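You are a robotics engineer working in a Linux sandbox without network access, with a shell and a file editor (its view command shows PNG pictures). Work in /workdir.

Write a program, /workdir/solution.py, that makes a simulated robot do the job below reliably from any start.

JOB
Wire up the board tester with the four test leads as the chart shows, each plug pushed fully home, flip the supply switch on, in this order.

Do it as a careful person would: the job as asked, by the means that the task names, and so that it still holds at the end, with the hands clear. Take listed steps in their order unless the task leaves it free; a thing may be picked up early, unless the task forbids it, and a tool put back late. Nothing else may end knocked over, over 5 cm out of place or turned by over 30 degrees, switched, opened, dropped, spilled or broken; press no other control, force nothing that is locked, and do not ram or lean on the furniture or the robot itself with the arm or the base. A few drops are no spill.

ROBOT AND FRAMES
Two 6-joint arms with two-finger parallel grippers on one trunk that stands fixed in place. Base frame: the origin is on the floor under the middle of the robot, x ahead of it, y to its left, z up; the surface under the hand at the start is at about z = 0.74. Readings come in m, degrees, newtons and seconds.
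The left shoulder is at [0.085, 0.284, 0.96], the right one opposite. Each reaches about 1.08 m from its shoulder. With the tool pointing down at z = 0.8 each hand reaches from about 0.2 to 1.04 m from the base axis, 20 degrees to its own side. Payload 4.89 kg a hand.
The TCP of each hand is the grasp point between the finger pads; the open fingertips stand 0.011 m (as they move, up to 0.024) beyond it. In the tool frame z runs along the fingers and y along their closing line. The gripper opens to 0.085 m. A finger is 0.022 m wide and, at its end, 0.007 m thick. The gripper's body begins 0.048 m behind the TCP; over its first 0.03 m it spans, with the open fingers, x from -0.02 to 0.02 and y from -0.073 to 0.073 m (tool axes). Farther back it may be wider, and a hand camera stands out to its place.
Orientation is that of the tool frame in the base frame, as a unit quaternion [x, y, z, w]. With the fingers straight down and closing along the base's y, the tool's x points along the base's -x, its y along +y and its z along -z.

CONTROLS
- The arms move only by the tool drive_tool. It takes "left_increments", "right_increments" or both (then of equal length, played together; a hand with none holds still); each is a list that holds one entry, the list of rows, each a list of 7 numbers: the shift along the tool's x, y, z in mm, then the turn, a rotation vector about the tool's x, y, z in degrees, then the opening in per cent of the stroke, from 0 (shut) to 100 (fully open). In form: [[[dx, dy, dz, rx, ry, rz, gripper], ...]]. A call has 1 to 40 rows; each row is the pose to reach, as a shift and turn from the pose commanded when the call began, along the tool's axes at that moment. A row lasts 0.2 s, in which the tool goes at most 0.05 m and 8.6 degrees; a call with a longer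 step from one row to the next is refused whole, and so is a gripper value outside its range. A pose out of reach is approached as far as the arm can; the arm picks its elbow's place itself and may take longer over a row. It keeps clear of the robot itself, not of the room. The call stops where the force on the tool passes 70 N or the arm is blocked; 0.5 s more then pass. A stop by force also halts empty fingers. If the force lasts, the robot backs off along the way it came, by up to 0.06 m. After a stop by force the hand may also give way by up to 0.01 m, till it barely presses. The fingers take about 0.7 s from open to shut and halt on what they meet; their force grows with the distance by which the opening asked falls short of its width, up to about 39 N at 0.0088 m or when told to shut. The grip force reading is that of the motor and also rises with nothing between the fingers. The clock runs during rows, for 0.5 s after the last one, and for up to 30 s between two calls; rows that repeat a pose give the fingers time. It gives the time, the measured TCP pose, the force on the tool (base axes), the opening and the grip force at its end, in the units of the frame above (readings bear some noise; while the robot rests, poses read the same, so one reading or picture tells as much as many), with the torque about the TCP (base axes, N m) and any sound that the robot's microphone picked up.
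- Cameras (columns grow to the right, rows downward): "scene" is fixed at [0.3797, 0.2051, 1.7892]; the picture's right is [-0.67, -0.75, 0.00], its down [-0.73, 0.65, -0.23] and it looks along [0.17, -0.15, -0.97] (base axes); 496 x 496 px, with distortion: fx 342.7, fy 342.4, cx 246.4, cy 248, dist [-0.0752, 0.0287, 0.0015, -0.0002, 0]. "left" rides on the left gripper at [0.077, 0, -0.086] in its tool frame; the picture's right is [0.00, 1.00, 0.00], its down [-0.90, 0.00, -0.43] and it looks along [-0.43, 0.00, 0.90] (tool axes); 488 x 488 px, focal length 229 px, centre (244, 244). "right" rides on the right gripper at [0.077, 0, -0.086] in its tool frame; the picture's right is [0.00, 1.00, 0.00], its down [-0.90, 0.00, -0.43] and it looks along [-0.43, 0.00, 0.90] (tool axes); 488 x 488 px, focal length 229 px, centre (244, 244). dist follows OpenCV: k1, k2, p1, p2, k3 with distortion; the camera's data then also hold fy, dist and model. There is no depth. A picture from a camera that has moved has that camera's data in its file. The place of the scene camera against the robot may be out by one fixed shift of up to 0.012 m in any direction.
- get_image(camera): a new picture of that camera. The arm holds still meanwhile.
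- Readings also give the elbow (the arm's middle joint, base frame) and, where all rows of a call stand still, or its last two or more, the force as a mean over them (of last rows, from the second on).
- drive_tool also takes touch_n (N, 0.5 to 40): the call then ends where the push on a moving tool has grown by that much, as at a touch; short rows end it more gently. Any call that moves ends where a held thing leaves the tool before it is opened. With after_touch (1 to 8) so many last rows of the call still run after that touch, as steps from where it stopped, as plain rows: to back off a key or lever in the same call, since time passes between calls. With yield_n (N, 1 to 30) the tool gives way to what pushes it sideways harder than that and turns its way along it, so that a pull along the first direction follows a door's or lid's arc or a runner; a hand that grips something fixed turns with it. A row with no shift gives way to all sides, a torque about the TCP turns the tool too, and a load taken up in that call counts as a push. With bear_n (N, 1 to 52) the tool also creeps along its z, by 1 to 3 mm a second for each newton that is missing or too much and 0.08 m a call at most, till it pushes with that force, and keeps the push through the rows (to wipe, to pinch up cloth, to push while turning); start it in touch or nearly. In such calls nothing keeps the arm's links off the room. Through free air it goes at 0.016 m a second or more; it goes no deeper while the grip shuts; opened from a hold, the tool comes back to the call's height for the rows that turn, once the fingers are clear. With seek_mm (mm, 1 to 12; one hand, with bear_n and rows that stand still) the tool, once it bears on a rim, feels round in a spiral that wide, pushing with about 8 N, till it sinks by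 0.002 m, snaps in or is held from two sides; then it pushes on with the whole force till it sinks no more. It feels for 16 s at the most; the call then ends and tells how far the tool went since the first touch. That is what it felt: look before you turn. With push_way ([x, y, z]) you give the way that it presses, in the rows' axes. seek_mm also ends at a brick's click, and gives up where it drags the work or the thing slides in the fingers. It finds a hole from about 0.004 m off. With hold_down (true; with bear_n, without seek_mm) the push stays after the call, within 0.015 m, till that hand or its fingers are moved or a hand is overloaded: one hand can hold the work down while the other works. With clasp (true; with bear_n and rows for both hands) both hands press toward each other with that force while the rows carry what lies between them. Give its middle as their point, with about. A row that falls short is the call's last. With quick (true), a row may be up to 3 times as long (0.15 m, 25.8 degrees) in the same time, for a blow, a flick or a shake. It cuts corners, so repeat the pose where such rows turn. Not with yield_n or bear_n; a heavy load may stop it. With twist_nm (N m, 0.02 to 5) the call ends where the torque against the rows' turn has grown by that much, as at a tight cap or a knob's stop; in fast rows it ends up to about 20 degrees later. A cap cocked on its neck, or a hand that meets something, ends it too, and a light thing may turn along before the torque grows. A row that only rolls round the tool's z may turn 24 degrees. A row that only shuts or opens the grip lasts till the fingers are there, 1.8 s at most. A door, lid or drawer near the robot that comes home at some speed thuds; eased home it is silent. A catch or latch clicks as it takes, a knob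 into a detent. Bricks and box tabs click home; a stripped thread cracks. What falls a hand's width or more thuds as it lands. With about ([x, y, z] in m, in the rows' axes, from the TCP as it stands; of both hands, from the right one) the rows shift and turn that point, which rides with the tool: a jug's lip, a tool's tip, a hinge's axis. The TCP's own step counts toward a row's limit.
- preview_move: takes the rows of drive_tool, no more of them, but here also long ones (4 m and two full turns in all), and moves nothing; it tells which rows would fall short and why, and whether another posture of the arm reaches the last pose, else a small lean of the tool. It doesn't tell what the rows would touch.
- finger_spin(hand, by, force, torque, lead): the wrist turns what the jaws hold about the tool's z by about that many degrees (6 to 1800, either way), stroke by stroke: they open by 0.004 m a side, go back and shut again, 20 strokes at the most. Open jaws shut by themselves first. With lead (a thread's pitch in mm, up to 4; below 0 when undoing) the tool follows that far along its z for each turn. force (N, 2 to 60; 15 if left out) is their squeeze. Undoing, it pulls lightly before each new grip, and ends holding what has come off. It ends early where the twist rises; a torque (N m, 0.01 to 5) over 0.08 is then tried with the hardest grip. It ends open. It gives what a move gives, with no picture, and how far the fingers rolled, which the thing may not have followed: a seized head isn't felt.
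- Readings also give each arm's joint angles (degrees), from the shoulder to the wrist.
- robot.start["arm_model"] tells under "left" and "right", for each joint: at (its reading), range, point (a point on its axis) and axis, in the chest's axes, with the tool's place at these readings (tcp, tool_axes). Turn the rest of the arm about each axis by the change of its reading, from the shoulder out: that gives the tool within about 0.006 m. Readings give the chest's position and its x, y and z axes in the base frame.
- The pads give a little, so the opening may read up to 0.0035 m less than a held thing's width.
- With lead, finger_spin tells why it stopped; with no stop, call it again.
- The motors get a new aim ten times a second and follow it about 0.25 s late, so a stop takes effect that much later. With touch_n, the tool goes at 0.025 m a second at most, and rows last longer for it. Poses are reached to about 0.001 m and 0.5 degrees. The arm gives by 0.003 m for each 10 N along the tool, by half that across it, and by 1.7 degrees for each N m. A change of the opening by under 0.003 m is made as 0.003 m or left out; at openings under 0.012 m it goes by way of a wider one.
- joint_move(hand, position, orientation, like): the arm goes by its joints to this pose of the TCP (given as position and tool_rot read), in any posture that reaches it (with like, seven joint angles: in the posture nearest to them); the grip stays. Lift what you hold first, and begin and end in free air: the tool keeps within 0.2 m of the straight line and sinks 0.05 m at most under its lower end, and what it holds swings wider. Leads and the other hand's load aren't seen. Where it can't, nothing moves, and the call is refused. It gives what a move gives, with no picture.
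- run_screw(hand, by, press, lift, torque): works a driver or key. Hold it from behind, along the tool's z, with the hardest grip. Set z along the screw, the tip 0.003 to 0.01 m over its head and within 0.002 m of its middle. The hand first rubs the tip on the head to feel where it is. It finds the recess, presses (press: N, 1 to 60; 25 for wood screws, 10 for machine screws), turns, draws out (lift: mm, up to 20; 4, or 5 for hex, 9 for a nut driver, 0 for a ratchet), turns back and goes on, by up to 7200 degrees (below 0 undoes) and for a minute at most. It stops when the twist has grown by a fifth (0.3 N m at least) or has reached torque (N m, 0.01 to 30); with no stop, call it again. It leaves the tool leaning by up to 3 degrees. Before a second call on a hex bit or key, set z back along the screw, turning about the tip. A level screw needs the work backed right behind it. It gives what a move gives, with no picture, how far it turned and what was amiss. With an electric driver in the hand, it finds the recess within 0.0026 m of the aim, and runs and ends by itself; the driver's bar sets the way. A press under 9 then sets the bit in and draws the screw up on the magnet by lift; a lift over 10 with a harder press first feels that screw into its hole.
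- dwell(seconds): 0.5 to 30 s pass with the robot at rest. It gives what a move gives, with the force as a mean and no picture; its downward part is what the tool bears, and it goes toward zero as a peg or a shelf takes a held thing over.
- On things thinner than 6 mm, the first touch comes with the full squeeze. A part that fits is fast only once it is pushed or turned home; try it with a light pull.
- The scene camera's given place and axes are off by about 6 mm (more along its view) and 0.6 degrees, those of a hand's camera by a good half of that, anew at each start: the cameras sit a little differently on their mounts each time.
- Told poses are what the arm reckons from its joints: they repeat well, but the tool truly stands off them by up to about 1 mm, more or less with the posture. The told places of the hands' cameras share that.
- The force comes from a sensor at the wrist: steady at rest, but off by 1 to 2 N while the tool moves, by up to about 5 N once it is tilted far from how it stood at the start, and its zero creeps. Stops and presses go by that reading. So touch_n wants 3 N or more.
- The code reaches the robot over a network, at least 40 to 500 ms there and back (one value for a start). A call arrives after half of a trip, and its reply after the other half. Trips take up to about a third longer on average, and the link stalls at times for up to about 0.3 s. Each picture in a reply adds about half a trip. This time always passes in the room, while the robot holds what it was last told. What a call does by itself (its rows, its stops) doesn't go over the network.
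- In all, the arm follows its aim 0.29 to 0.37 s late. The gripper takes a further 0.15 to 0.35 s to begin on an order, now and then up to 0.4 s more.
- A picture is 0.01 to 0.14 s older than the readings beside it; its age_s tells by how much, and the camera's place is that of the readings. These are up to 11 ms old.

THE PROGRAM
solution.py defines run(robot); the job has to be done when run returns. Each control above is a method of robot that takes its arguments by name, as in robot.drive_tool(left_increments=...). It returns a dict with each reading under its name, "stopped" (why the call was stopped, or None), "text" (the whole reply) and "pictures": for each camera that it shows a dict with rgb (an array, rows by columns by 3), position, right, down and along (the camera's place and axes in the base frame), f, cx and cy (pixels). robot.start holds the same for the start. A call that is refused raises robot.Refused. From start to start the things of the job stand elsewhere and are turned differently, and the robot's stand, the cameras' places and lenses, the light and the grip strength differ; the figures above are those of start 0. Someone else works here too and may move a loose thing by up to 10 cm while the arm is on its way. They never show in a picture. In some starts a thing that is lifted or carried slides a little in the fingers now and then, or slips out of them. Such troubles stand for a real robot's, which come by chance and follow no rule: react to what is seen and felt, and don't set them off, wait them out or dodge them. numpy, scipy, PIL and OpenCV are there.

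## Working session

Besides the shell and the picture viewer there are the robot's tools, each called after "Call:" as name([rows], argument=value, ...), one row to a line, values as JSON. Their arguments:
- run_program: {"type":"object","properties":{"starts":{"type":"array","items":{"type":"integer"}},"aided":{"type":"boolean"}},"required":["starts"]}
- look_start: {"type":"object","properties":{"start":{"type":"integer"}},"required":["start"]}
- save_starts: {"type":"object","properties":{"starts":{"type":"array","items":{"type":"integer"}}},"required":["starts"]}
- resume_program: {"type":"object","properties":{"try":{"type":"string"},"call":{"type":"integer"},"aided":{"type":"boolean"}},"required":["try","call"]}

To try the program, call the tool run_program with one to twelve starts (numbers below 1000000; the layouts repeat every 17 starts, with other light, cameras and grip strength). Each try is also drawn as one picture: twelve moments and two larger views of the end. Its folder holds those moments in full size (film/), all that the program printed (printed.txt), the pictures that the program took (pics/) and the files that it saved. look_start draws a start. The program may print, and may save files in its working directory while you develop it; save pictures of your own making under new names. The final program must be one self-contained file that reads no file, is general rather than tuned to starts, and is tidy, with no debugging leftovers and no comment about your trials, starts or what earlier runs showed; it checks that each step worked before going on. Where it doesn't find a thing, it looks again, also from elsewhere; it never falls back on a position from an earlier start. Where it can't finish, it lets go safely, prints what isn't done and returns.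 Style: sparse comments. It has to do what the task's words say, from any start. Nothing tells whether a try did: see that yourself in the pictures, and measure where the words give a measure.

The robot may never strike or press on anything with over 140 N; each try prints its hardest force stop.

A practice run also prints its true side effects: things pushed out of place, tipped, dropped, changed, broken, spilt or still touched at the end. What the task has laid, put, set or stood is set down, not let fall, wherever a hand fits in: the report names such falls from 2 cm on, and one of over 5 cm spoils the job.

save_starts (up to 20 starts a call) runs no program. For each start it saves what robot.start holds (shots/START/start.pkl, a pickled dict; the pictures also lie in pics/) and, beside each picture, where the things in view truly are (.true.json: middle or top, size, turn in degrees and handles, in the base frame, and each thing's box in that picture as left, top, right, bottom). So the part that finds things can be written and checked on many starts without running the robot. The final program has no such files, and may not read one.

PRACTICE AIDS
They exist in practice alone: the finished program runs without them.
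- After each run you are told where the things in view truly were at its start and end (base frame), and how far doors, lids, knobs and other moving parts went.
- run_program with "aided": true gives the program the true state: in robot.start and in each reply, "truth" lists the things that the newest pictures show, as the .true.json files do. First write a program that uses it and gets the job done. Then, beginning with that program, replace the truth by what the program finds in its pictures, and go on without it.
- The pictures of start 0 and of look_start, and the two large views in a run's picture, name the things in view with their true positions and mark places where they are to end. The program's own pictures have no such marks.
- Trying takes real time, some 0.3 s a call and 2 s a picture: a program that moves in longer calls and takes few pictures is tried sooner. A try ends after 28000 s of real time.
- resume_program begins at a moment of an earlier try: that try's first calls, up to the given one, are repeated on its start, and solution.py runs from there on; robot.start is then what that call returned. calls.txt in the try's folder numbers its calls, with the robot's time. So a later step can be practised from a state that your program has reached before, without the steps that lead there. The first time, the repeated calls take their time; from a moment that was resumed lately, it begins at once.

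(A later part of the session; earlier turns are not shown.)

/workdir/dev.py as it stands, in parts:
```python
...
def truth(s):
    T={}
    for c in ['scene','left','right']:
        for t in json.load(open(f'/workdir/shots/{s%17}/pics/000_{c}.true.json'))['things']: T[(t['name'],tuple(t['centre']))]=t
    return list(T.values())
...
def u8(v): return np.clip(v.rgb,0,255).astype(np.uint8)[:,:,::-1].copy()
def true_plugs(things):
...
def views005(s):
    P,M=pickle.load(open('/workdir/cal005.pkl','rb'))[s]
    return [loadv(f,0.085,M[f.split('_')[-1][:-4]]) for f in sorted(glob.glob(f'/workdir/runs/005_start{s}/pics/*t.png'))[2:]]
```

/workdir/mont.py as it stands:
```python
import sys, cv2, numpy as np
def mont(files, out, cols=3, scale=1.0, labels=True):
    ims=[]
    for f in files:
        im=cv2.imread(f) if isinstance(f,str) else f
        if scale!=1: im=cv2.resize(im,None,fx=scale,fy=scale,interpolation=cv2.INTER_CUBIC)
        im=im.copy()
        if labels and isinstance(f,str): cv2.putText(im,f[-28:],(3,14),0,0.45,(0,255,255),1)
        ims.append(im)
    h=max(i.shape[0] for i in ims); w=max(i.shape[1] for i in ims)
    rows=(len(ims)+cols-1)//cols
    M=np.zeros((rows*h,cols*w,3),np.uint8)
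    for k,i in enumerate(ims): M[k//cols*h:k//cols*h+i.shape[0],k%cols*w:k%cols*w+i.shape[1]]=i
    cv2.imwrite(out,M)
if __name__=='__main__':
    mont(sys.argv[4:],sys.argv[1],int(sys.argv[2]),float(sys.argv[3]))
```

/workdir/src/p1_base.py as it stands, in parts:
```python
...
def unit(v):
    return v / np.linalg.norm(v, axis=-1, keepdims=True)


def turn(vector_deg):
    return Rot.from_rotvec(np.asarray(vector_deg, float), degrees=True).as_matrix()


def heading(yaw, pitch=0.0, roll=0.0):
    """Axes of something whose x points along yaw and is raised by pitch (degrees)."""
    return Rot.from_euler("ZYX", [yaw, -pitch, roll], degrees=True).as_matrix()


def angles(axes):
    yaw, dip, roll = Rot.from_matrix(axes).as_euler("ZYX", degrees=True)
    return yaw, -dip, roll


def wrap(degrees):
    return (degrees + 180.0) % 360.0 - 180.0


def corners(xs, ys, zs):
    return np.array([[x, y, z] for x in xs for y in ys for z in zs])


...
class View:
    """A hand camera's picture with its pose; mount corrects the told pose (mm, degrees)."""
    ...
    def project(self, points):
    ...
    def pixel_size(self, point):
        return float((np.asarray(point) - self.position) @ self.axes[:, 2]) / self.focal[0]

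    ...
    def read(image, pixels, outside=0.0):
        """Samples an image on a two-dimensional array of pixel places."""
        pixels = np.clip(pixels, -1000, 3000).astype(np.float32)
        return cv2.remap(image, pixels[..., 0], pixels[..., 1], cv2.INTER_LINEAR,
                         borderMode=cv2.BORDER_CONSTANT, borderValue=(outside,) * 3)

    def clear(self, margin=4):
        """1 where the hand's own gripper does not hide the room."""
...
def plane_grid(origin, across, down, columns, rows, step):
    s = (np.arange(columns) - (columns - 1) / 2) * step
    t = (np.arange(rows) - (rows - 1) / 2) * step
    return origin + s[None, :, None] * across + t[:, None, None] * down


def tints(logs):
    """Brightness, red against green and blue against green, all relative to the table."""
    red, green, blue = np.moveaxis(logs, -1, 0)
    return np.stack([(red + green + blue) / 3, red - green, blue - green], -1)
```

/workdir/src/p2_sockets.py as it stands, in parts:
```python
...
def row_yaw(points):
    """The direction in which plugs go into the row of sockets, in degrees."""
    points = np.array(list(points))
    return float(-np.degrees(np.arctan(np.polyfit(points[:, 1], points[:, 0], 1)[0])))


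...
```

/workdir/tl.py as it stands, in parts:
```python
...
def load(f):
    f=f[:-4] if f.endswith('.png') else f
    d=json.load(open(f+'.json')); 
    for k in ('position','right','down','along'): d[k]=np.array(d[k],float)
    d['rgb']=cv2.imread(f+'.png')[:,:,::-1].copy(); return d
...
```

View /workdir/v/a.png

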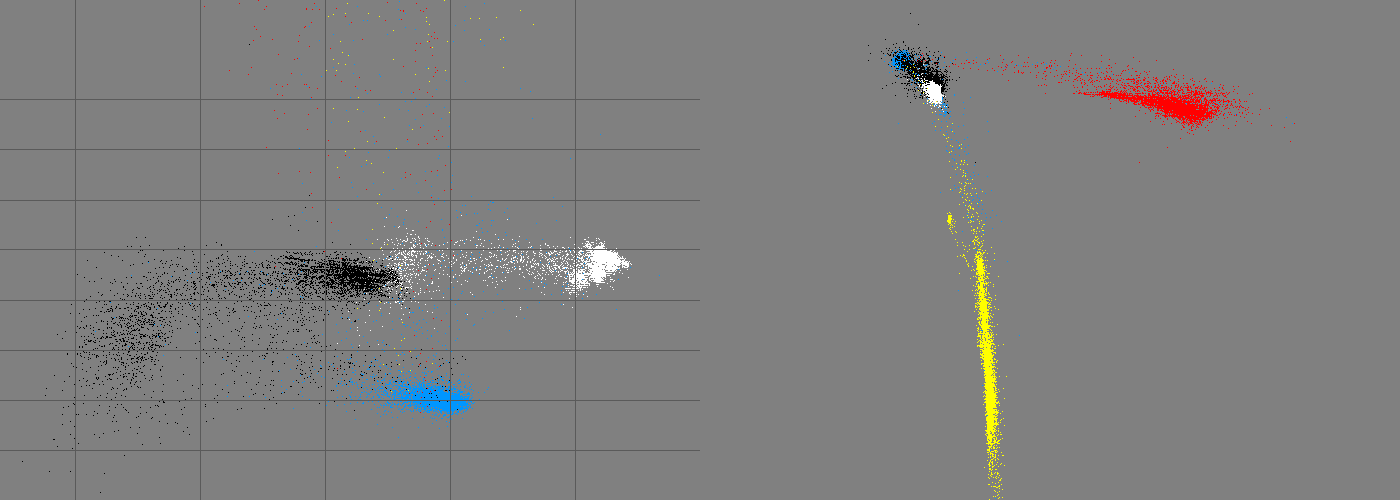

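```bash
cd /workdir; cat > src/p3_plugs.py <<'E'


# ---------------------------------------------------------------- plugs

Plug = namedtuple("Plug", "kind centre axes quality")
EDGE_RADIUS = 0.0011


def ramp(value, low, high):
    return np.clip((value - low) / (high - low), 0, 1).astype(np.float32)


class Row:
    """The line of the devices' faces, and the table's height."""

    def __init__(self, places):
        self.yaw = row_yaw(places.values())
        self.inward, self.left, _ = heading(self.yaw).T
        self.middle = np.mean(list(places.values()), axis=0)
        self.table = self.middle[2] - SOCKET_HEIGHT

    def gap(self, points):
        """Distance in front of the faces."""
        return (self.middle - points) @ self.inward

    def side(self, points):
        return (points - self.middle) @ self.left

    def point(self, gap, side, height):
        return self.middle - gap * self.inward + side * self.left + (height - SOCKET_HEIGHT) * UP


def plug_parts(shape):
    """Convex parts of a plug, each as points in its frame and a radius round them."""
    x, y, z = (size / 2 - EDGE_RADIUS for size in (shape.length, shape.width, shape.height))
    rear, front = -shape.length / 2, shape.length / 2
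    radius = shape.pin_height / 2 if shape.colour != "white" else 0.0005
    pin_y, pin_z = shape.pin_width / 2 - radius, shape.pin_height / 2 - radius
    return {
        "body": (corners((-x, x), (-y, y), (-z, z)), EDGE_RADIUS),
        "pin": (corners((front, front + shape.pin - radius), (-pin_y, pin_y), (-pin_z, pin_z)), radius),
        "sleeve": (corners((rear - SLEEVE_LENGTH + 0.002, rear), (0.0,), (0.0,)), 0.0028),
        "cord": (corners((rear - SLEEVE_LENGTH - 0.012, rear - SLEEVE_LENGTH), (0.0,), (0.0,)), 0.0022),
    }


def outline(view, plug, names, margin=0.0):
    """1 on the pixels that these parts of a plug cover."""
    mask = np.zeros(view.rgb.shape[:2], np.uint8)
    parts = plug_parts(SHAPES[plug.kind])
    for name in names:
        points, radius = parts[name]
        points = plug.centre + points @ plug.axes.T
        size = view.pixel_size(points.mean(axis=0))
        if size > 1e-4:
            hull = cv2.convexHull(np.round(np.clip(view.project(points), -900, 1400) * 8).astype(np.int32))
            cv2.fillConvexPoly(mask, hull, 1, shift=3)
            cv2.polylines(mask, [hull], True, 1, max(1, round(2 * (radius / size + margin))), shift=3)
    return mask.astype(np.float32)


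class Sight:
    """A view sorted into the leads' colours; usable marks where the table is the background."""

    def __init__(self, view, row, seated=()):
        self.view = view
        floor = np.array([row.point(g, s, 0) for g in np.linspace(0.001, 0.5, 60) for s in np.linspace(-0.9, 0.9, 90)])
        floor = floor[(floor - view.position) @ view.axes[:, 2] > 0.02]
        table = np.zeros(view.rgb.shape[:2], np.uint8)
        if len(floor):
            cv2.fillConvexPoly(table, cv2.convexHull(np.round(view.project(floor)).astype(np.int32)), 1)
        self.table = table.astype(np.float32)
        self.open = view.clear(2) * self.table
        self.usable = self.open.copy()
        for plug in seated:
            self.usable *= 1 - outline(view, plug, ("body", "sleeve"), 2.5)
        colours = tints(cv2.GaussianBlur(view.logs, (0, 0), 0.5))
        weight = np.exp(-(colours[..., 1] ** 2 + colours[..., 2] ** 2) / 0.005) * self.open
        small = cv2.resize(np.dstack([colours * weight[..., None], weight]).astype(np.float32), None,
                           fx=0.25, fy=0.25, interpolation=cv2.INTER_AREA)
        small = cv2.GaussianBlur(small, (0, 0), 5)
        local = cv2.resize(small[..., :3] / (small[..., 3:] + 0.002), weight.shape[::-1])
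        light, red, blue = np.moveaxis(colours - local, -1, 0)
        warm = red - blue
        self.stuff = ramp(warm + 0.25 * np.maximum(-light - 0.5, 0) + 0.3 * np.maximum(light - 0.2, 0), 0.08, 0.18)
        plain = self.stuff * ramp(warm, 0.62, 0.42)
        self.maps = {
            "red": ramp(red + 0.55 * blue, 0.25, 0.55),
            "yellow": ramp(-blue - red, 0.15, 0.45),
            "white": plain * ramp(light, -0.3, -0.1),
            "black": plain * ramp(light, -0.05, -0.25),
        }


def edge_samples(view, plug, names):
    """Points on a plug's silhouette: place in its frame, radius, outward normal, part."""
    parts = plug_parts(SHAPES[plug.kind])
    samples = []
    for name in names:
        points, radius = parts[name]
        points = np.unique(points.round(6), axis=0)
        pixels = view.project(plug.centre + points @ plug.axes.T)
        order = cv2.convexHull(pixels.astype(np.float32), returnPoints=False).ravel()
        middle, found = pixels.mean(axis=0), []
        for i, j in zip(order, np.roll(order, -1)):
            span = pixels[j] - pixels[i]
            length = np.linalg.norm(span)
            if length < 2:
                continue
            normal = np.array([span[1], -span[0]]) / length
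            if len(order) > 2 and normal @ (pixels[i] - middle) < 0:
                normal = -normal
            count = max(1, int(length / 2))
            found += [(points[i] + (points[j] - points[i]) * (k + 0.5) / count, normal) for k in range(count)]
        if name == "pin" and len(points) == 2:
            ahead = unit(pixels[1] - pixels[0])
            found += [(points[1], turn([0, 0, a])[:2, :2] @ ahead) for a in (-25, 0, 25)]
        if not found:
            continue
        local, normals = (np.array(x) for x in zip(*found))
        others = outline(view, plug, [n for n in parts if n != name and (n, name) != ("cord", "sleeve")], 1.0)
        at = view.project(plug.centre + local @ plug.axes.T) + normals * radius / view.pixel_size(plug.centre)
        free = view.read(others, np.stack([at, at + 2 * normals], 1)).max(axis=1) < 0.3
        samples += [(p, radius, n, name) for p, n in zip(local[free], normals[free])]
    return samples


def find_edges(sight, plug, names, search, usable):
    """Looks for the silhouette near where the plug would show. Returns matches and the count tried."""
    view = sight.view
    samples = edge_samples(view, plug, names)
    if not samples:
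        return None, 0
    local, radius, normals, part = (np.array(x) for x in zip(*samples))
    at = view.project(plug.centre + local @ plug.axes.T) + normals * (radius / view.pixel_size(plug.centre))[:, None]
    offsets = np.arange(-search - 3, search + 3.01, 0.5)
    lines = at[:, None] + offsets[None, :, None] * normals[:, None]
    middle = len(offsets) // 2
    tried = view.read(usable, lines)[:, middle - 2:middle + 6].min(axis=1) > 0.9
    own = view.read(sight.maps[SHAPES[plug.kind].colour], lines)
    own = np.where((part == "pin")[:, None], view.read(sight.stuff, lines), own)
    total = np.cumsum(own, axis=1)
    drop = ((total[:, 5:-7] - total[:, 1:-11]) - (total[:, 10:-2] - total[:, 6:-6])) / 4
    best = np.argmax(drop - 0.3 * (offsets[6:-6] / (search + 1)) ** 2, axis=1)
    good = tried & (drop[np.arange(len(best)), best] > 0.45)
    edge = at + offsets[6:-6][best][:, None] * normals
    fine = np.arange(-2.5, 2.51, 0.25)
    for _ in range(2):
        profile = view.read(view.rgb, edge[:, None] + fine[None, :, None] * normals[:, None])
        inside, outside = profile[:, :4].mean(axis=1), profile[:, -4:].mean(axis=1)
        contrast = inside - outside
        share = np.einsum("nkc,nc->nk", profile - outside[:, None], contrast) / ((contrast ** 2).sum(axis=1)[:, None] + 1)
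        edge += normals * np.clip(0.25 * (np.clip(share, 0, 1).sum(axis=1) - len(fine) / 2), -0.8, 0.8)[:, None]
    return (view, local[good], radius[good], normals[good], edge[good]), int(tried.sum())


def fit_plug(sights, guess, spread, searches=(6, 3, 2), prior=None, masks=None):
    """Fits a plug's pose to its silhouettes; spread is the doubt about prior (mm, degrees)."""
    prior = prior or guess
    names = ("body", "sleeve", "pin") if guess.kind in ("red", "black") else ("body", "sleeve")
    masks = masks or [sight.usable for sight in sights]
    x = np.concatenate([prior.axes.T @ (guess.centre - prior.centre) / MM,
                        Rot.from_matrix(prior.axes.T @ guess.axes).as_rotvec(degrees=True), [0.0]])
    spread = np.append(spread, 0.25)

    def posed(x, quality=0.0):
        return Plug(guess.kind, prior.centre + prior.axes @ x[:3] * MM, prior.axes @ turn(x[3:6]), quality)

    def misses(x):
        plug = posed(x)
        return np.concatenate([
            ((view.project(plug.centre + local @ plug.axes.T) - edge) * normals).sum(axis=1)
            + radius / view.pixel_size(plug.centre) + x[6] for view, local, radius, normals, edge in matches])

    for search in searches:
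        results = [find_edges(sight, posed(x), names, search, mask) for sight, mask in zip(sights, masks)]
        matches = [match for match, _ in results if match is not None and len(match[1])]
        tried = sum(count for _, count in results)
        if sum(len(match[1]) for match in matches) < 8:
            return posed(x)
        for _ in range(4):
            miss = misses(x)
            slopes = np.stack([(misses(x + 0.05 * e) - miss) / 0.05 for e in np.eye(7)], 1)
            weight = 1 / (1 + (miss / (0.25 * search + 0.2)) ** 2) / 0.8 ** 2
            normal = slopes.T @ (slopes * weight[:, None]) + np.diag(1 / spread ** 2)
            x = x - np.linalg.solve(normal, slopes.T @ (weight * miss) + x / spread ** 2)
    return posed(x, float((np.abs(misses(x)) < 1.0).sum() / max(tried, 15)))


LYING = np.array([10, 10, 0.7, 3, 1.5, 15])
LOOSE = np.array([10, 10, 3, 10, 6, 15])


def spot_plugs(sight, row, kind):
    """Finds loose plugs of one kind on the table."""
    shape, view = SHAPES[kind], sight.view
    origin = row.point(0.19, row.side(view.position), 0)
    grid = plane_grid(origin, row.inward, row.left, 420, 700, MM)
    own = sight.maps[shape.colour] * sight.usable
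    low, middle, high = (view.read(own, view.project(grid + z * UP))
                         for z in (0.002, shape.height / 2, shape.height - 0.001))
    foot = np.minimum(low, high)
    cord = cv2.dilate(middle, np.ones((3, 3), np.uint8))
    rows, columns = np.nonzero(cv2.blur(foot, (7, 7))[40:-40:2, 12:-12:2] > 0.6)
    places = np.stack([columns * 2 + 12, rows * 2 + 40], 1)[:20000]
    if not len(places):
        return []
    x, y, pin = shape.length / 2 / MM, shape.width / 2 / MM, shape.pin / MM
    tests = [
        (foot, 1.0, corners(np.linspace(2 - x, x - 2, 7), (1.7 - y, 0, y - 1.7), (0,))),
        (foot, -0.45, corners(np.linspace(-x, x, 6), (-y - 2.5, y + 2.5), (0,))),
        (foot, -0.25, np.vstack([corners((-x - 3, -x - 8), (-5.5, 5.5), (0,)), corners((x + 2.5,), (-y, y), (0,))])),
        (cord, 0.4, corners(-x - np.array([4, 8, 12, 16, 20]), (0,), (0,))),
        (middle, -0.25, corners(x + pin + np.array([3, 6, 9]), (-2, 0, 2), (0,))),
    ]
    yaws = np.arange(-180, 180, 10)
    scores = np.zeros((len(yaws), len(places)))
    for score, yaw in zip(scores, yaws):
        for image, gain, points in tests:
            score += gain * View.read(image, places[:, None] + (points @ heading(yaw).T)[None, :, :2]).mean(axis=1)
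    found = []
    for _ in range(4):
        i, j = np.unravel_index(np.argmax(scores), scores.shape)
        if scores[i, j] < 0.7:
            break
        centre = grid[places[j, 1], places[j, 0]] + shape.height / 2 * UP
        plug = fit_plug([sight], Plug(kind, centre, heading(row.yaw + yaws[i]), 0.0), LYING, (3, 2))
        if plug.quality > 0.45:
            found.append(plug._replace(quality=plug.quality * min(scores[i, j] / 1.3, 1)))
        near = (places - places[j]) @ heading(yaws[i])[:2, :2]
        scores[:, (np.abs(near[:, 0]) < x + 8) & (np.abs(near[:, 1]) < y + 3)] = 0
    return found
E
cat >> dev.py <<'E'
def draw(v,plugs,im=None,z=1):
    im=cv2.resize(u8(v),None,fx=z,fy=z,interpolation=cv2.INTER_CUBIC) if im is None else im
    for p in plugs:
        for loc,r,n,name in edge_samples(v,p,('body','sleeve','pin')):
            q=(v.project(p.centre+p.axes@loc)+n*r/v.pixel_size(p.centre)+0.5)*z-0.5
            cv2.circle(im,tuple(np.round(q).astype(int).tolist()),0 if z<3 else 1,(0,255,0),-1)
    return im
E
cat > t_plug.py <<'E'
from dev import *
import time
np.set_printoptions(linewidth=200,suppress=True,precision=2)
Q={'ok':[],'bad':[],'cross':[]}; E=[]
for s in [1,2,3,6,11,14]:
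    P,M=pickle.load(open('cal005.pkl','rb'))[s]; row=Row(P); TP=true_plugs(truth(s)); seen={i:[] for i in range(len(TP))}
    for v in views005(s):
        t0=time.time(); si=Sight(v,row); t1=time.time()
        F=[p for k in SHAPES for p in spot_plugs(si,row,k)]; t2=time.time()
        for p in F:
            d=[np.linalg.norm(p.centre-c)+(SHAPES[k].colour!=SHAPES[p.kind].colour) for k,c,A in TP]; i=int(np.argmin(d)); dy=wrap(angles(p.axes)[0]-angles(TP[i][2])[0])
            if d[i]<0.008 and abs(dy)<12:
                Q['ok' if TP[i][0]==p.kind else 'cross'].append(p.quality)
                if TP[i][0]==p.kind: seen[i].append((si,p))
                else:
                    o=[q.quality for q in F if q.kind==TP[i][0] and np.linalg.norm(q.centre-p.centre)<0.01]
                    if not o or o[0]<p.quality: print('wrong kind',v.name[-25:],p.kind,round(p.quality,2),o,round(v.pixel_size(p.centre)*1000,2))
            else: Q['bad'].append(p.quality); print('false',v.name[-25:],p.kind,p.centre,round(d[i],3),round(dy),round(p.quality,2))
        for i,(k,c,A) in enumerate(TP):
            px=v.project(c+np.array([[-.03,0,0],[0,0,0],[.02,0,0]])@A.T)
            if v.read(si.usable,px[None]).min()>0.9 and not any(x[0] is si for x in seen[i]): print('miss',v.name[-25:],k,round(v.pixel_size(c)*1000,2),px[1].round())
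    for i,l in seen.items():
        l=[x for x in l if x[0].view.pixel_size(x[1].centre)<0.0013]; l=[x for x in l if x[0].view.hand==l[0][0].view.hand]
        if len(l)>1:
            p=fit_plug([x[0] for x in l[-2:]],l[-1][1],LOOSE); k,c,A=TP[i]
            E.append(np.r_[A.T@(p.centre-c)*1000,np.array(angles(p.axes))-angles(A),p.quality]); 
            if s in (1,11): print(s,k,E[-1])
print('time',t1-t0,t2-t1)
for k,q in Q.items(): print(k,len(q),np.percentile(q+[1]*(not q),[0,10,50,90,100]))
print(np.mean(E,0),np.std(E,0))
E
python3 t_plug.py
```

```text
false /005_start1/pics/002_left black [0.76 0.3  0.74] 0.001 180 0.58
false /005_start1/pics/002_left black [0.78 0.4  0.74] 0.001 -180 0.49
false /005_start1/pics/002_left yellow [0.53 0.39 0.75] 0.6 -82 0.51
false /005_start1/pics/002_left yellow [0.53 0.22 0.74] 0.457 97 0.42
false /005_start1/pics/002_left yellow [0.53 0.03 0.74] 0.336 98 0.43
false /005_start1/pics/002_left yellow [0.53 0.19 0.74] 0.439 -84 0.26
false /005_start1/pics/002_left usb_c [ 0.73 -0.04  0.74] 0.02 168 0.32
miss /005_start1/pics/002_left black 1.73 [356. 226.]
miss /005_start1/pics/002_left black 1.68 [301. 220.]
miss /005_start1/pics/002_left usb_a 1.54 [ 13. 198.]
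miss /005_start1/pics/002_left yellow 1.87 [ 66. 241.]
false 005_start1/pics/003_right yellow [ 0.52 -0.09  0.75] 0.3 97 0.48
false 005_start1/pics/003_right yellow [ 0.53 -0.27  0.74] 0.289 99 0.43
false 005_start1/pics/003_right usb_c [ 0.71 -0.15  0.74] 0.014 -175 0.5
miss 005_start1/pics/003_right red 1.72 [460. 217.]
miss 005_start1/pics/003_right yellow 1.86 [234. 235.]
false /005_start1/pics/005_left black [0.77 0.3  0.74] 0.002 -180 0.65
false /005_start1/pics/009_left black [0.78 0.4  0.74] 0.003 -179 0.67
miss 005_start1/pics/010_right red 1.3 [438. 274.]
false 005_start1/pics/013_right usb_a [ 0.74 -0.05  0.74] 0.002 -179 0.51
false 005_start1/pics/013_right usb_c [ 0.75 -0.06  0.74] 0.001 -180 0.75
false 005_start1/pics/020_right usb_c [ 0.71 -0.15  0.74] 0.014 -161 0.33
1 black [ 0.17  1.69 -0.96 -0.53  0.77  8.53  0.99]
1 red [-0.09  0.78  1.54 -0.12  1.05 -0.51  1.  ]
1 red [ 0.28  0.14 -0.25  1.68  2.98 -8.16  0.96]
1 usb_c [-1.36  1.05 -1.64  0.22 -0.71  6.18  0.97]
1 usb_a [-0.58  0.81 -0.07 -0.69  0.92  5.1   1.  ]
1 yellow [-0.37  0.01  2.62 -0.05 -0.04  7.05  0.98]
1 yellow [ 0.53  0.29  2.52 -0.28 -0.64 -9.21  1.  ]
false /005_start2/pics/002_left black [0.75 0.25 0.75] 0.006 -180 0.36
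false /005_start2/pics/002_left black [0.78 0.35 0.75] 0.004 179 0.4
false /005_start2/pics/002_left yellow [0.53 0.39 0.75] 0.615 -98 0.58
false /005_start2/pics/002_left yellow [0.53 0.22 0.75] 0.455 81 0.5
miss /005_start2/pics/002_left black 1.75 [326. 226.]
miss /005_start2/pics/002_left black 1.65 [274. 213.]
false 005_start2/pics/003_right black [ 0.52 -0.35  0.75] 0.645 122 0.4
false 005_start2/pics/003_right usb_c [ 0.72 -0.04  0.74] 0.01 165 0.3
false /005_start2/pics/005_left black [0.75 0.25 0.75] 0.002 -180 0.57
false 005_start2/pics/006_right yellow [ 0.76 -0.29  0.75] 0.001 180 0.52
false /005_start2/pics/019_left black [0.75 0.25 0.75] 0.001 180 0.49
false /005_start2/pics/019_left black [0.79 0.34 0.75] 0.002 -180 0.55
miss /005_start2/pics/019_left black 1.22 [381. 202.]
miss /005_start2/pics/019_left black 1.17 [306. 176.]
wrong kind 005_start2/pics/020_right usb_c 0.92 [0.8275862068965517] 1.12
false 005_start2/pics/020_right usb_c [ 0.71 -0.05  0.74] 0.019 166 0.3
false /005_start3/pics/002_left red [0.67 0.14 0.75] 0.021 -172 0.3
false /005_start3/pics/002_left red [0.61 0.06 0.75] 0.023 179 0.28
false 005_start3/pics/006_right usb_a [ 0.61 -0.16  0.74] 0.008 -180 0.47
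false 005_start3/pics/010_right usb_c [ 0.61 -0.16  0.74] 0.009 0 0.76
false 005_start3/pics/010_right usb_c [ 0.58 -0.06  0.74] 0.006 167 0.34
false /005_start3/pics/012_left red [0.67 0.14 0.75] 0.019 -179 0.36
false /005_start3/pics/012_left usb_c [ 0.58 -0.07  0.74] 0.002 -180 0.64
false /005_start3/pics/019_left red [0.61 0.06 0.75] 0.025 180 0.29
false 005_start3/pics/020_right red [0.64 0.04 0.75] 0.008 0 0.3
false 005_start3/pics/020_right usb_c [ 0.62 -0.16  0.74] 0.011 -4 0.74
false /005_start6/pics/002_left yellow [0.78 0.5  0.75] 0.806 -168 0.38
false /005_start6/pics/002_left yellow [0.53 0.37 0.75] 0.696 -73 0.53
miss /005_start6/pics/002_left usb_a 1.67 [ 37. 215.]
false 005_start6/pics/003_right yellow [ 0.53 -0.31  0.75] 0.195 107 0.53
false 005_start6/pics/003_right yellow [ 0.53 -0.13  0.75] 0.263 -74 0.5
miss 005_start6/pics/003_right black 1.55 [465. 198.]
miss 005_start6/pics/003_right red 1.82 [454. 233.]
false /005_start6/pics/009_left black [0.7  0.22 0.75] 0.0 -180 0.62
false /005_start6/pics/013_left red [0.78 0.15 0.75] 0.027 180 0.29
false /005_start6/pics/013_left usb_a [ 0.76 -0.14  0.74] 0.0 -179 0.61
false /005_start6/pics/013_left usb_c [ 0.76 -0.14  0.74] 0.001 178 0.65
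false /005_start6/pics/013_left usb_c [ 0.76 -0.14  0.74] 0.001 175 0.48
false /005_start6/pics/016_left black [0.7  0.22 0.75] 0.004 -179 0.6
false 005_start11/pics/002_left red [0.74 0.07 0.75] 0.025 179 0.31
false 005_start11/pics/002_left black [0.7  0.22 0.75] 0.009 1 0.55
false 005_start11/pics/002_left yellow [0.73 0.5  0.75] 0.882 -152 0.41
miss 005_start11/pics/002_left black 1.49 [253. 184.]
false 05_start11/pics/003_right usb_c [ 0.68 -0.24  0.74] 0.012 -166 0.45
false 05_start11/pics/010_right usb_c [ 0.7  -0.23  0.74] 0.008 0 0.58
false 005_start11/pics/012_left black [0.7  0.22 0.75] 0.001 -180 0.79
false 005_start11/pics/012_left usb_c [ 0.69 -0.14  0.74] 0.001 179 0.66
false 05_start11/pics/013_right usb_c [ 0.7  -0.14  0.74] 0.006 180 0.37
11 black [ 0.63  1.94 -1.73  0.29  0.18  6.88  0.99]
11 black [ 0.89  1.14 -0.82 -0.14 -2.61  2.4   1.  ]
11 red [-0.17  1.26  0.27  0.44 -1.84 -2.84  0.99]
11 red [ 0.11  1.25 -0.69 -0.47 -0.93 -5.36  0.99]
11 usb_c [-1.14  2.26 -1.46 -1.09  0.81  7.22  0.84]
11 usb_a [ 0.35  1.72  0.11  0.15 -0.38 14.56  1.  ]
11 yellow [ 0.57  1.34  0.79 -0.05  0.13 -4.81  0.9 ]
11 yellow [ 1.    0.08 -1.23 -1.99 -3.12 -4.63  0.98]
false 005_start14/pics/002_left black [0.64 0.16 0.75] 0.001 179 0.45
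false 005_start14/pics/002_left yellow [0.64 0.5  0.75] 0.767 174 0.4
false 005_start14/pics/002_left yellow [0.68 0.5  0.75] 0.775 -5 0.37
miss 005_start14/pics/002_left black 1.28 [210. 149.]
false 05_start14/pics/003_right yellow [ 0.52 -0.35  0.75] 0.001 -180 0.55
false 05_start14/pics/003_right usb_c [ 0.53 -0.23  0.74] 0.13 174 0.26
wrong kind 05_start14/pics/010_right usb_c 0.71 [np.float64(0.684763276401989)] 1.01
false 005_start14/pics/013_left black [0.61 0.25 0.75] 0.0 180 0.5
false 005_start14/pics/020_left black [0.65 0.16 0.75] 0.001 179 0.65
miss 005_start14/pics/020_left black 1.25 [308. 212.]
false 05_start14/pics/021_right usb_c [ 0.67 -0.25  0.74] 0.01 -3 0.76
false 05_start14/pics/021_right usb_c [ 0.65 -0.25  0.74] 0.012 162 0.36
time 0.02548813819885254 0.28817152976989746
ok 241 [0.34 0.76 0.97 1.   1.  ]
bad 63 [0.26 0.3  0.49 0.66 0.79]
cross 43 [0.31 0.37 0.6  0.82 0.92]
[ 0.38  0.43 -0.17 -0.12 -0.25  1.21  0.97] [0.65 0.85 1.32 0.64 1.38 9.31 0.05]
```

```bash
cd /workdir; python3 - <<'E'
from dev import *
ims=[]
for s,n,k in [(2,'019_left','black'),(11,'012_left','black'),(6,'016_left','black'),(2,'020_right','usb_a'),(3,'010_right','usb_a'),(1,'013_right','usb_c'),(1,'016_left','red'),(1,'013_right','yellow')]:
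    P,M=pickle.load(open('cal005.pkl','rb'))[s]; row=Row(P)
    v=[v for v in views005(s) if n in v.name or n[:2]+str(int(n[2])-1)+n[3:] in v.name or n[:2]+str(int(n[2])+1)+n[3:] in v.name][0]; si=Sight(v,row)
    kk,c,A=[t for t in true_plugs(truth(s)) if t[0]==k and 20<v.project(t[1]).min() and v.project(t[1]).max()<470][0]
    p=fit_plug([si],Plug(k,c,A,0),LYING*[1,1,1,1,1,.1]); u,w=np.round(v.project(c)).astype(int); u=max(u,36);w=max(w,36)
    im=draw(v,[p],z=5)[(w-35)*5:(w+35)*5,(u-35)*5:(u+35)*5]; ims.append(im)
    m=np.dstack([si.maps[SHAPES[k].colour],si.maps[SHAPES[k].colour],si.stuff])[w-35:w+35,u-35:u+35]; ims.append(cv2.resize((m*255).astype(np.uint8),None,fx=5,fy=5,interpolation=0))
mont(ims,'v/a.png',4)
E
```

```text
(no output)
```

View /workdir/v/a.png

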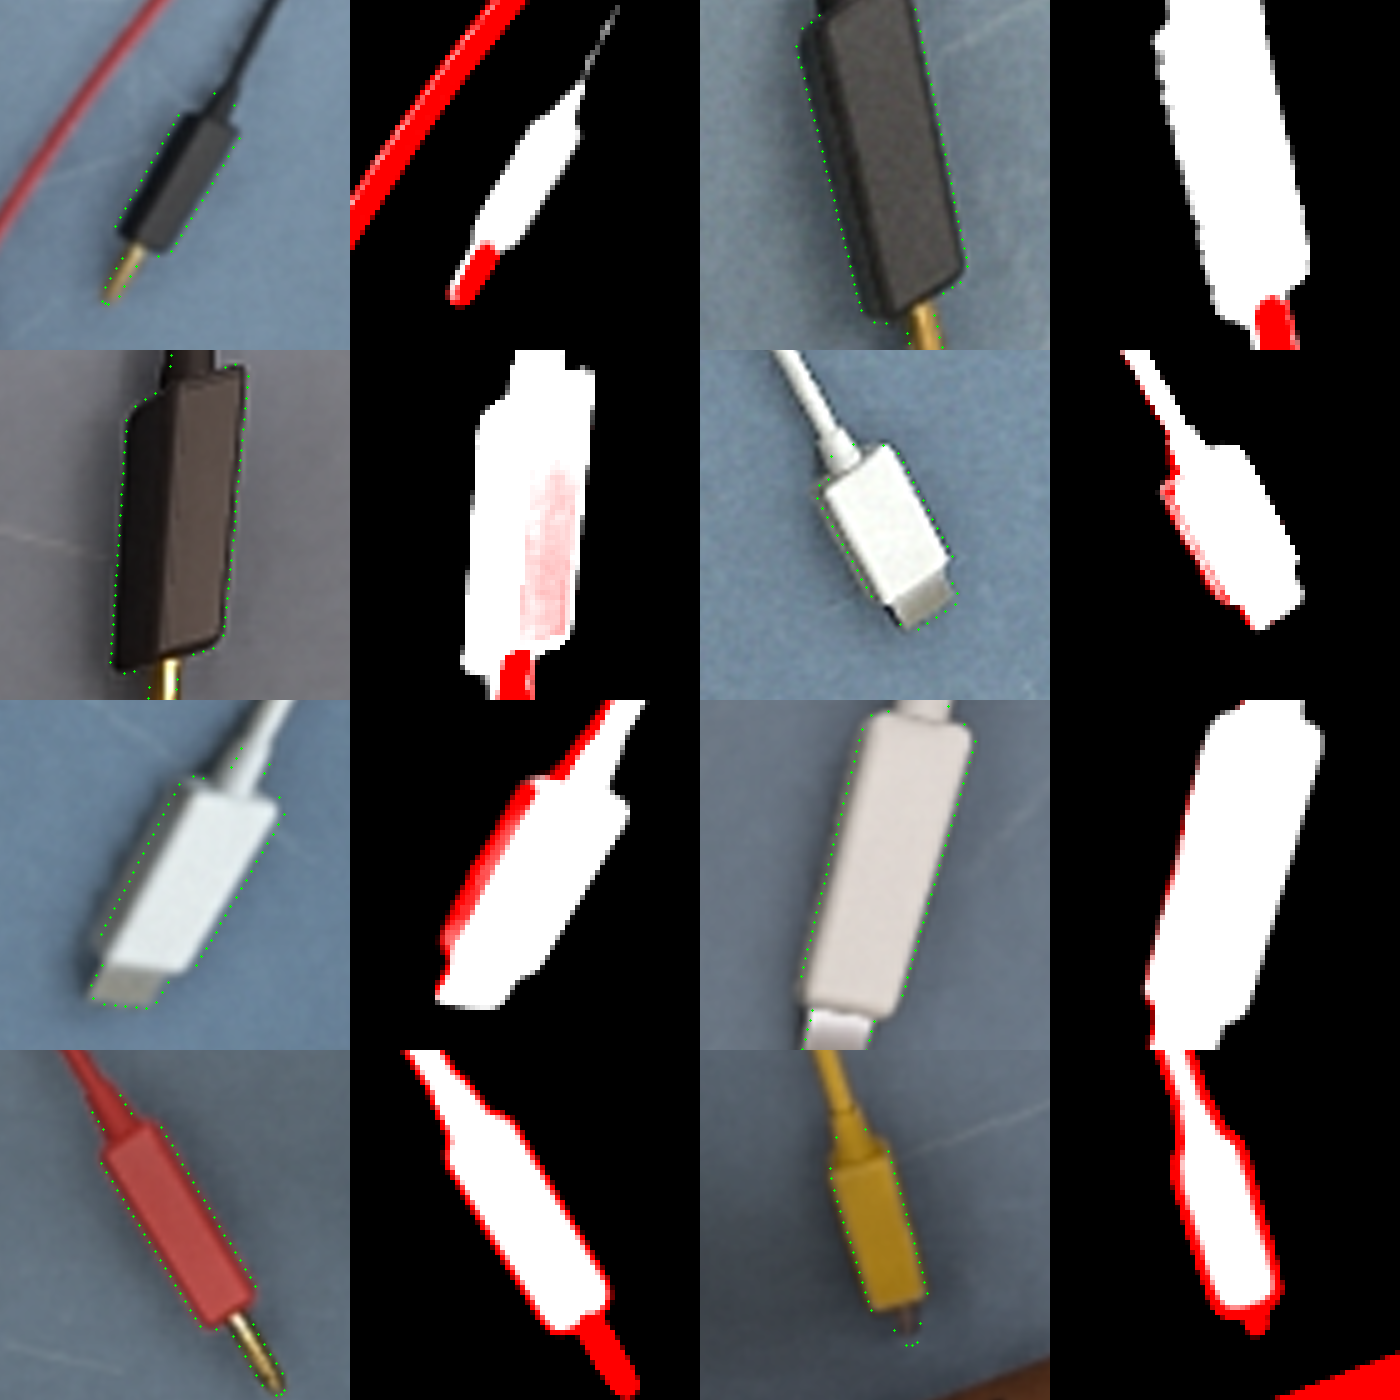

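```bash
cd /workdir; python3 - <<'E'
s=open('src/p3_plugs.py').read()
s=s.replace('''        "pin": (corners((front,''','''        "top": (corners((-x, x), (-y, y), (z,)), EDGE_RADIUS),
        "pin": (corners((front,''')
s=s.replace('''        self.stuff = ramp(warm + 0.25 * np.maximum(-light - 0.5, 0) + 0.3 * np.maximum(light - 0.2, 0), 0.08, 0.18)
''','''        self.light = light
        streak = np.minimum(cv2.morphologyEx(light, cv2.MORPH_CLOSE, np.ones((7, 7), np.uint8)), 0) - light
        self.stuff = ramp(warm + 0.25 * np.maximum(-light - 0.5, 0) + 0.4 * np.maximum(light - 0.15, 0)
                          + 0.4 * np.maximum(streak - 0.15, 0), 0.08, 0.18)
''')
s=s.replace('ramp(-blue - red, 0.15, 0.45)','ramp(-blue - 1.5 * red, 0.05, 0.3)')
s=s.replace('''        others = outline(view, plug, [n for n in parts if n != name and (n, name) != ("cord", "sleeve")], 1.0)
''','''        others = outline(view, plug, HIDDEN_BY[name], 1.0)
''')
s=s.replace('''EDGE_RADIUS = 0.0011
''','''EDGE_RADIUS = 0.0011
HIDDEN_BY = {"body": ("pin", "sleeve", "cord"), "top": ("sleeve",), "pin": ("body",), "sleeve": ("body",)}
TRACED = {"red": ("body", "sleeve", "pin"), "black": ("body", "sleeve", "pin"), "yellow": ("body", "sleeve"),
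          "white": ("top", "sleeve")}
''')
s=s.replace('''    names = ("body", "sleeve", "pin") if guess.kind in ("red", "black") else ("body", "sleeve")
''','''    names = TRACED[SHAPES[guess.kind].colour]
''')
s=s.replace('''    own = np.where((part == "pin")[:, None], view.read(sight.stuff, lines), own)
''','''    own = np.where((part == "pin")[:, None], view.read(sight.stuff, lines), own)
    if "top" in part:
        light = view.read(sight.light, lines)
        brightest = np.maximum(np.percentile(light * own, 85, axis=1, keepdims=True), 0.1)
        own = np.where((part == "top")[:, None], own * ramp(light - brightest, -0.35, -0.1), own)
''')
s=s.replace("LYING = np.array([10, 10, 0.7, 3, 1.5, 15])\nLOOSE = np.array([10, 10, 3, 10, 6, 15])","LYING = np.array([10, 10, 0.4, 1.5, 1.0, 15])\nLOOSE = np.array([10, 10, 3, 3, 6, 15])")
s=s.replace('''    yaws = np.arange(-180, 180, 10)
''','''    if shape.colour != "white":
        tests.append((middle, -0.25, corners(x + np.array([4, 6, 8]), (0,), (0,))))
    yaws = np.arange(-180, 180, 10)
''')
s=s.replace('''        plug = fit_plug([sight], Plug(kind, centre, heading(row.yaw + yaws[i]), 0.0), LYING, (3, 2))
        if plug.quality > 0.45:
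            found.append(plug._replace(quality=plug.quality * min(scores[i, j] / 1.3, 1)))
''','''        plug = fit_plug([sight], Plug(kind, centre, heading(row.yaw + yaws[i]), 0.0), LYING, (3, 2))
        lead_out = plug.centre + np.outer(-shape.length / 2 - np.arange(4, 20) * MM, plug.axes[:, 0])
        pixels = view.project(np.stack([lead_out, lead_out - 0.002 * UP]))
        trailing = view.read(cv2.dilate(np.maximum(own, 1 - sight.usable), np.ones((3, 3), np.uint8)), pixels, 1.0)
        quality = plug.quality * min(scores[i, j] / 1.25, 1) * (0.6 + 0.4 * trailing.max(axis=0).mean())
        if quality > 0.45:
            found.append(plug._replace(quality=float(quality)))
''')
s+='''

def loose_plugs(sight, row, kinds):
    """The plugs of these kinds in one picture, the likeliest first."""
    kept = []
    for plug in sorted((p for kind in kinds for p in spot_plugs(sight, row, kind)), key=lambda p: -p.quality):
        offsets = [np.abs(other.axes.T @ (plug.centre - other.centre)) for other in kept]
        if not any(offset[0] < 0.033 and offset[1] < 0.009 for offset in offsets):
            kept.append(plug)
    return kept
'''
open('src/p3_plugs.py','w').write(s)
s=open('t_plug.py').read()
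s=s.replace("F=[p for k in SHAPES for p in spot_plugs(si,row,k)]","F=loose_plugs(si,row,SHAPES)").replace("if s in (1,11): print(s,k,E[-1])","EK.setdefault(k,[]).append(E[-1])").replace("E=[]","E=[];EK={}")
s+="for k,e in EK.items(): print(k,np.mean(e,0),np.std(e,0))\n"
open('t_plug.py','w').write(s)
E
python3 t_plug.py
```

```text
wrong kind /005_start1/pics/002_left usb_a 0.85 [] 1.62
false /005_start1/pics/002_left yellow [0.53 0.39 0.75] 0.6 -81 0.69
false /005_start1/pics/002_left yellow [0.53 0.2  0.74] 0.445 -83 0.6
miss /005_start1/pics/002_left usb_c 1.62 [ 85. 209.]
miss /005_start1/pics/002_left usb_a 1.54 [ 13. 198.]
miss /005_start1/pics/002_left yellow 1.87 [ 66. 241.]
false 005_start1/pics/003_right yellow [ 0.53 -0.27  0.74] 0.289 99 0.5
false 005_start1/pics/003_right yellow [ 0.52 -0.1   0.75] 0.299 -81 0.49
miss 005_start1/pics/003_right red 1.72 [460. 217.]
miss 005_start1/pics/003_right yellow 1.9 [287. 238.]
miss 005_start1/pics/003_right yellow 1.86 [234. 235.]
false /005_start1/pics/005_left black [0.76 0.3  0.74] 0.002 -180 0.63
miss 005_start1/pics/010_right red 1.3 [438. 274.]
false 005_start1/pics/013_right usb_c [ 0.74 -0.06  0.74] 0.001 180 0.54
false /005_start2/pics/002_left yellow [0.53 0.2  0.75] 0.441 -99 0.68
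false /005_start2/pics/002_left yellow [0.53 0.39 0.75] 0.616 -97 0.66
false /005_start2/pics/002_left yellow [0.53 0.03 0.75] 0.301 81 0.48
miss /005_start2/pics/002_left black 1.75 [326. 226.]
false 005_start3/pics/010_right usb_c [ 0.58 -0.06  0.74] 0.002 180 0.55
false /005_start3/pics/012_left usb_c [ 0.58 -0.07  0.74] 0.002 178 0.49
false /005_start3/pics/015_left usb_c [ 0.59 -0.06  0.74] 0.01 -1 0.53
false /005_start3/pics/019_left usb_c [ 0.62 -0.16  0.74] 0.012 -5 0.63
false /005_start6/pics/002_left yellow [0.53 0.37 0.75] 0.696 -74 0.7
false /005_start6/pics/002_left yellow [0.53 0.19 0.75] 0.532 106 0.68
miss /005_start6/pics/002_left usb_a 1.67 [ 37. 215.]
false 005_start6/pics/003_right yellow [ 0.53 -0.31  0.75] 0.195 106 0.67
false 005_start6/pics/003_right yellow [ 0.53 -0.13  0.75] 0.263 -74 0.62
miss 005_start6/pics/003_right black 1.55 [465. 198.]
miss 005_start6/pics/003_right red 1.82 [454. 233.]
false /005_start6/pics/009_left black [0.7  0.22 0.75] 0.0 -180 0.6
false /005_start6/pics/013_left usb_c [ 0.76 -0.14  0.74] 0.003 179 0.52
false 005_start11/pics/012_left black [0.7  0.22 0.75] 0.001 -180 0.58
false 005_start11/pics/012_left usb_c [ 0.69 -0.14  0.74] 0.002 178 0.5
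time 0.02866053581237793 0.2990727424621582
ok 247 [0.48 0.85 0.98 1.   1.  ]
bad 21 [0.48 0.49 0.6  0.68 0.7 ]
cross 1 [0.85 0.85 0.85 0.85 0.85]
[ 0.52  0.35 -0.32 -0.24 -0.15 -0.33  0.97] [0.98 0.74 1.32 0.73 1.8  2.64 0.05]
black [ 0.57  0.45 -0.51 -0.28 -0.27  2.1   0.97] [0.52 0.88 0.96 0.31 1.14 1.42 0.02]
red [ 0.52  0.39 -0.24  0.16  0.02  0.03  0.99] [0.61 0.53 1.3  0.68 1.37 2.58 0.02]
usb_c [ 0.99  0.83 -0.79 -0.18 -0.94 -1.83  0.95] [2.09 0.73 1.63 1.32 2.38 1.   0.09]
usb_a [ 0.47  0.38  0.04 -0.76  0.92 -1.62  0.93] [1.15 0.58 1.59 0.61 3.2  1.28 0.05]
yellow [ 0.3  -0.03 -0.19 -0.37 -0.45 -2.    0.98] [0.67 0.68 1.28 0.54 0.95 2.67 0.04]
```

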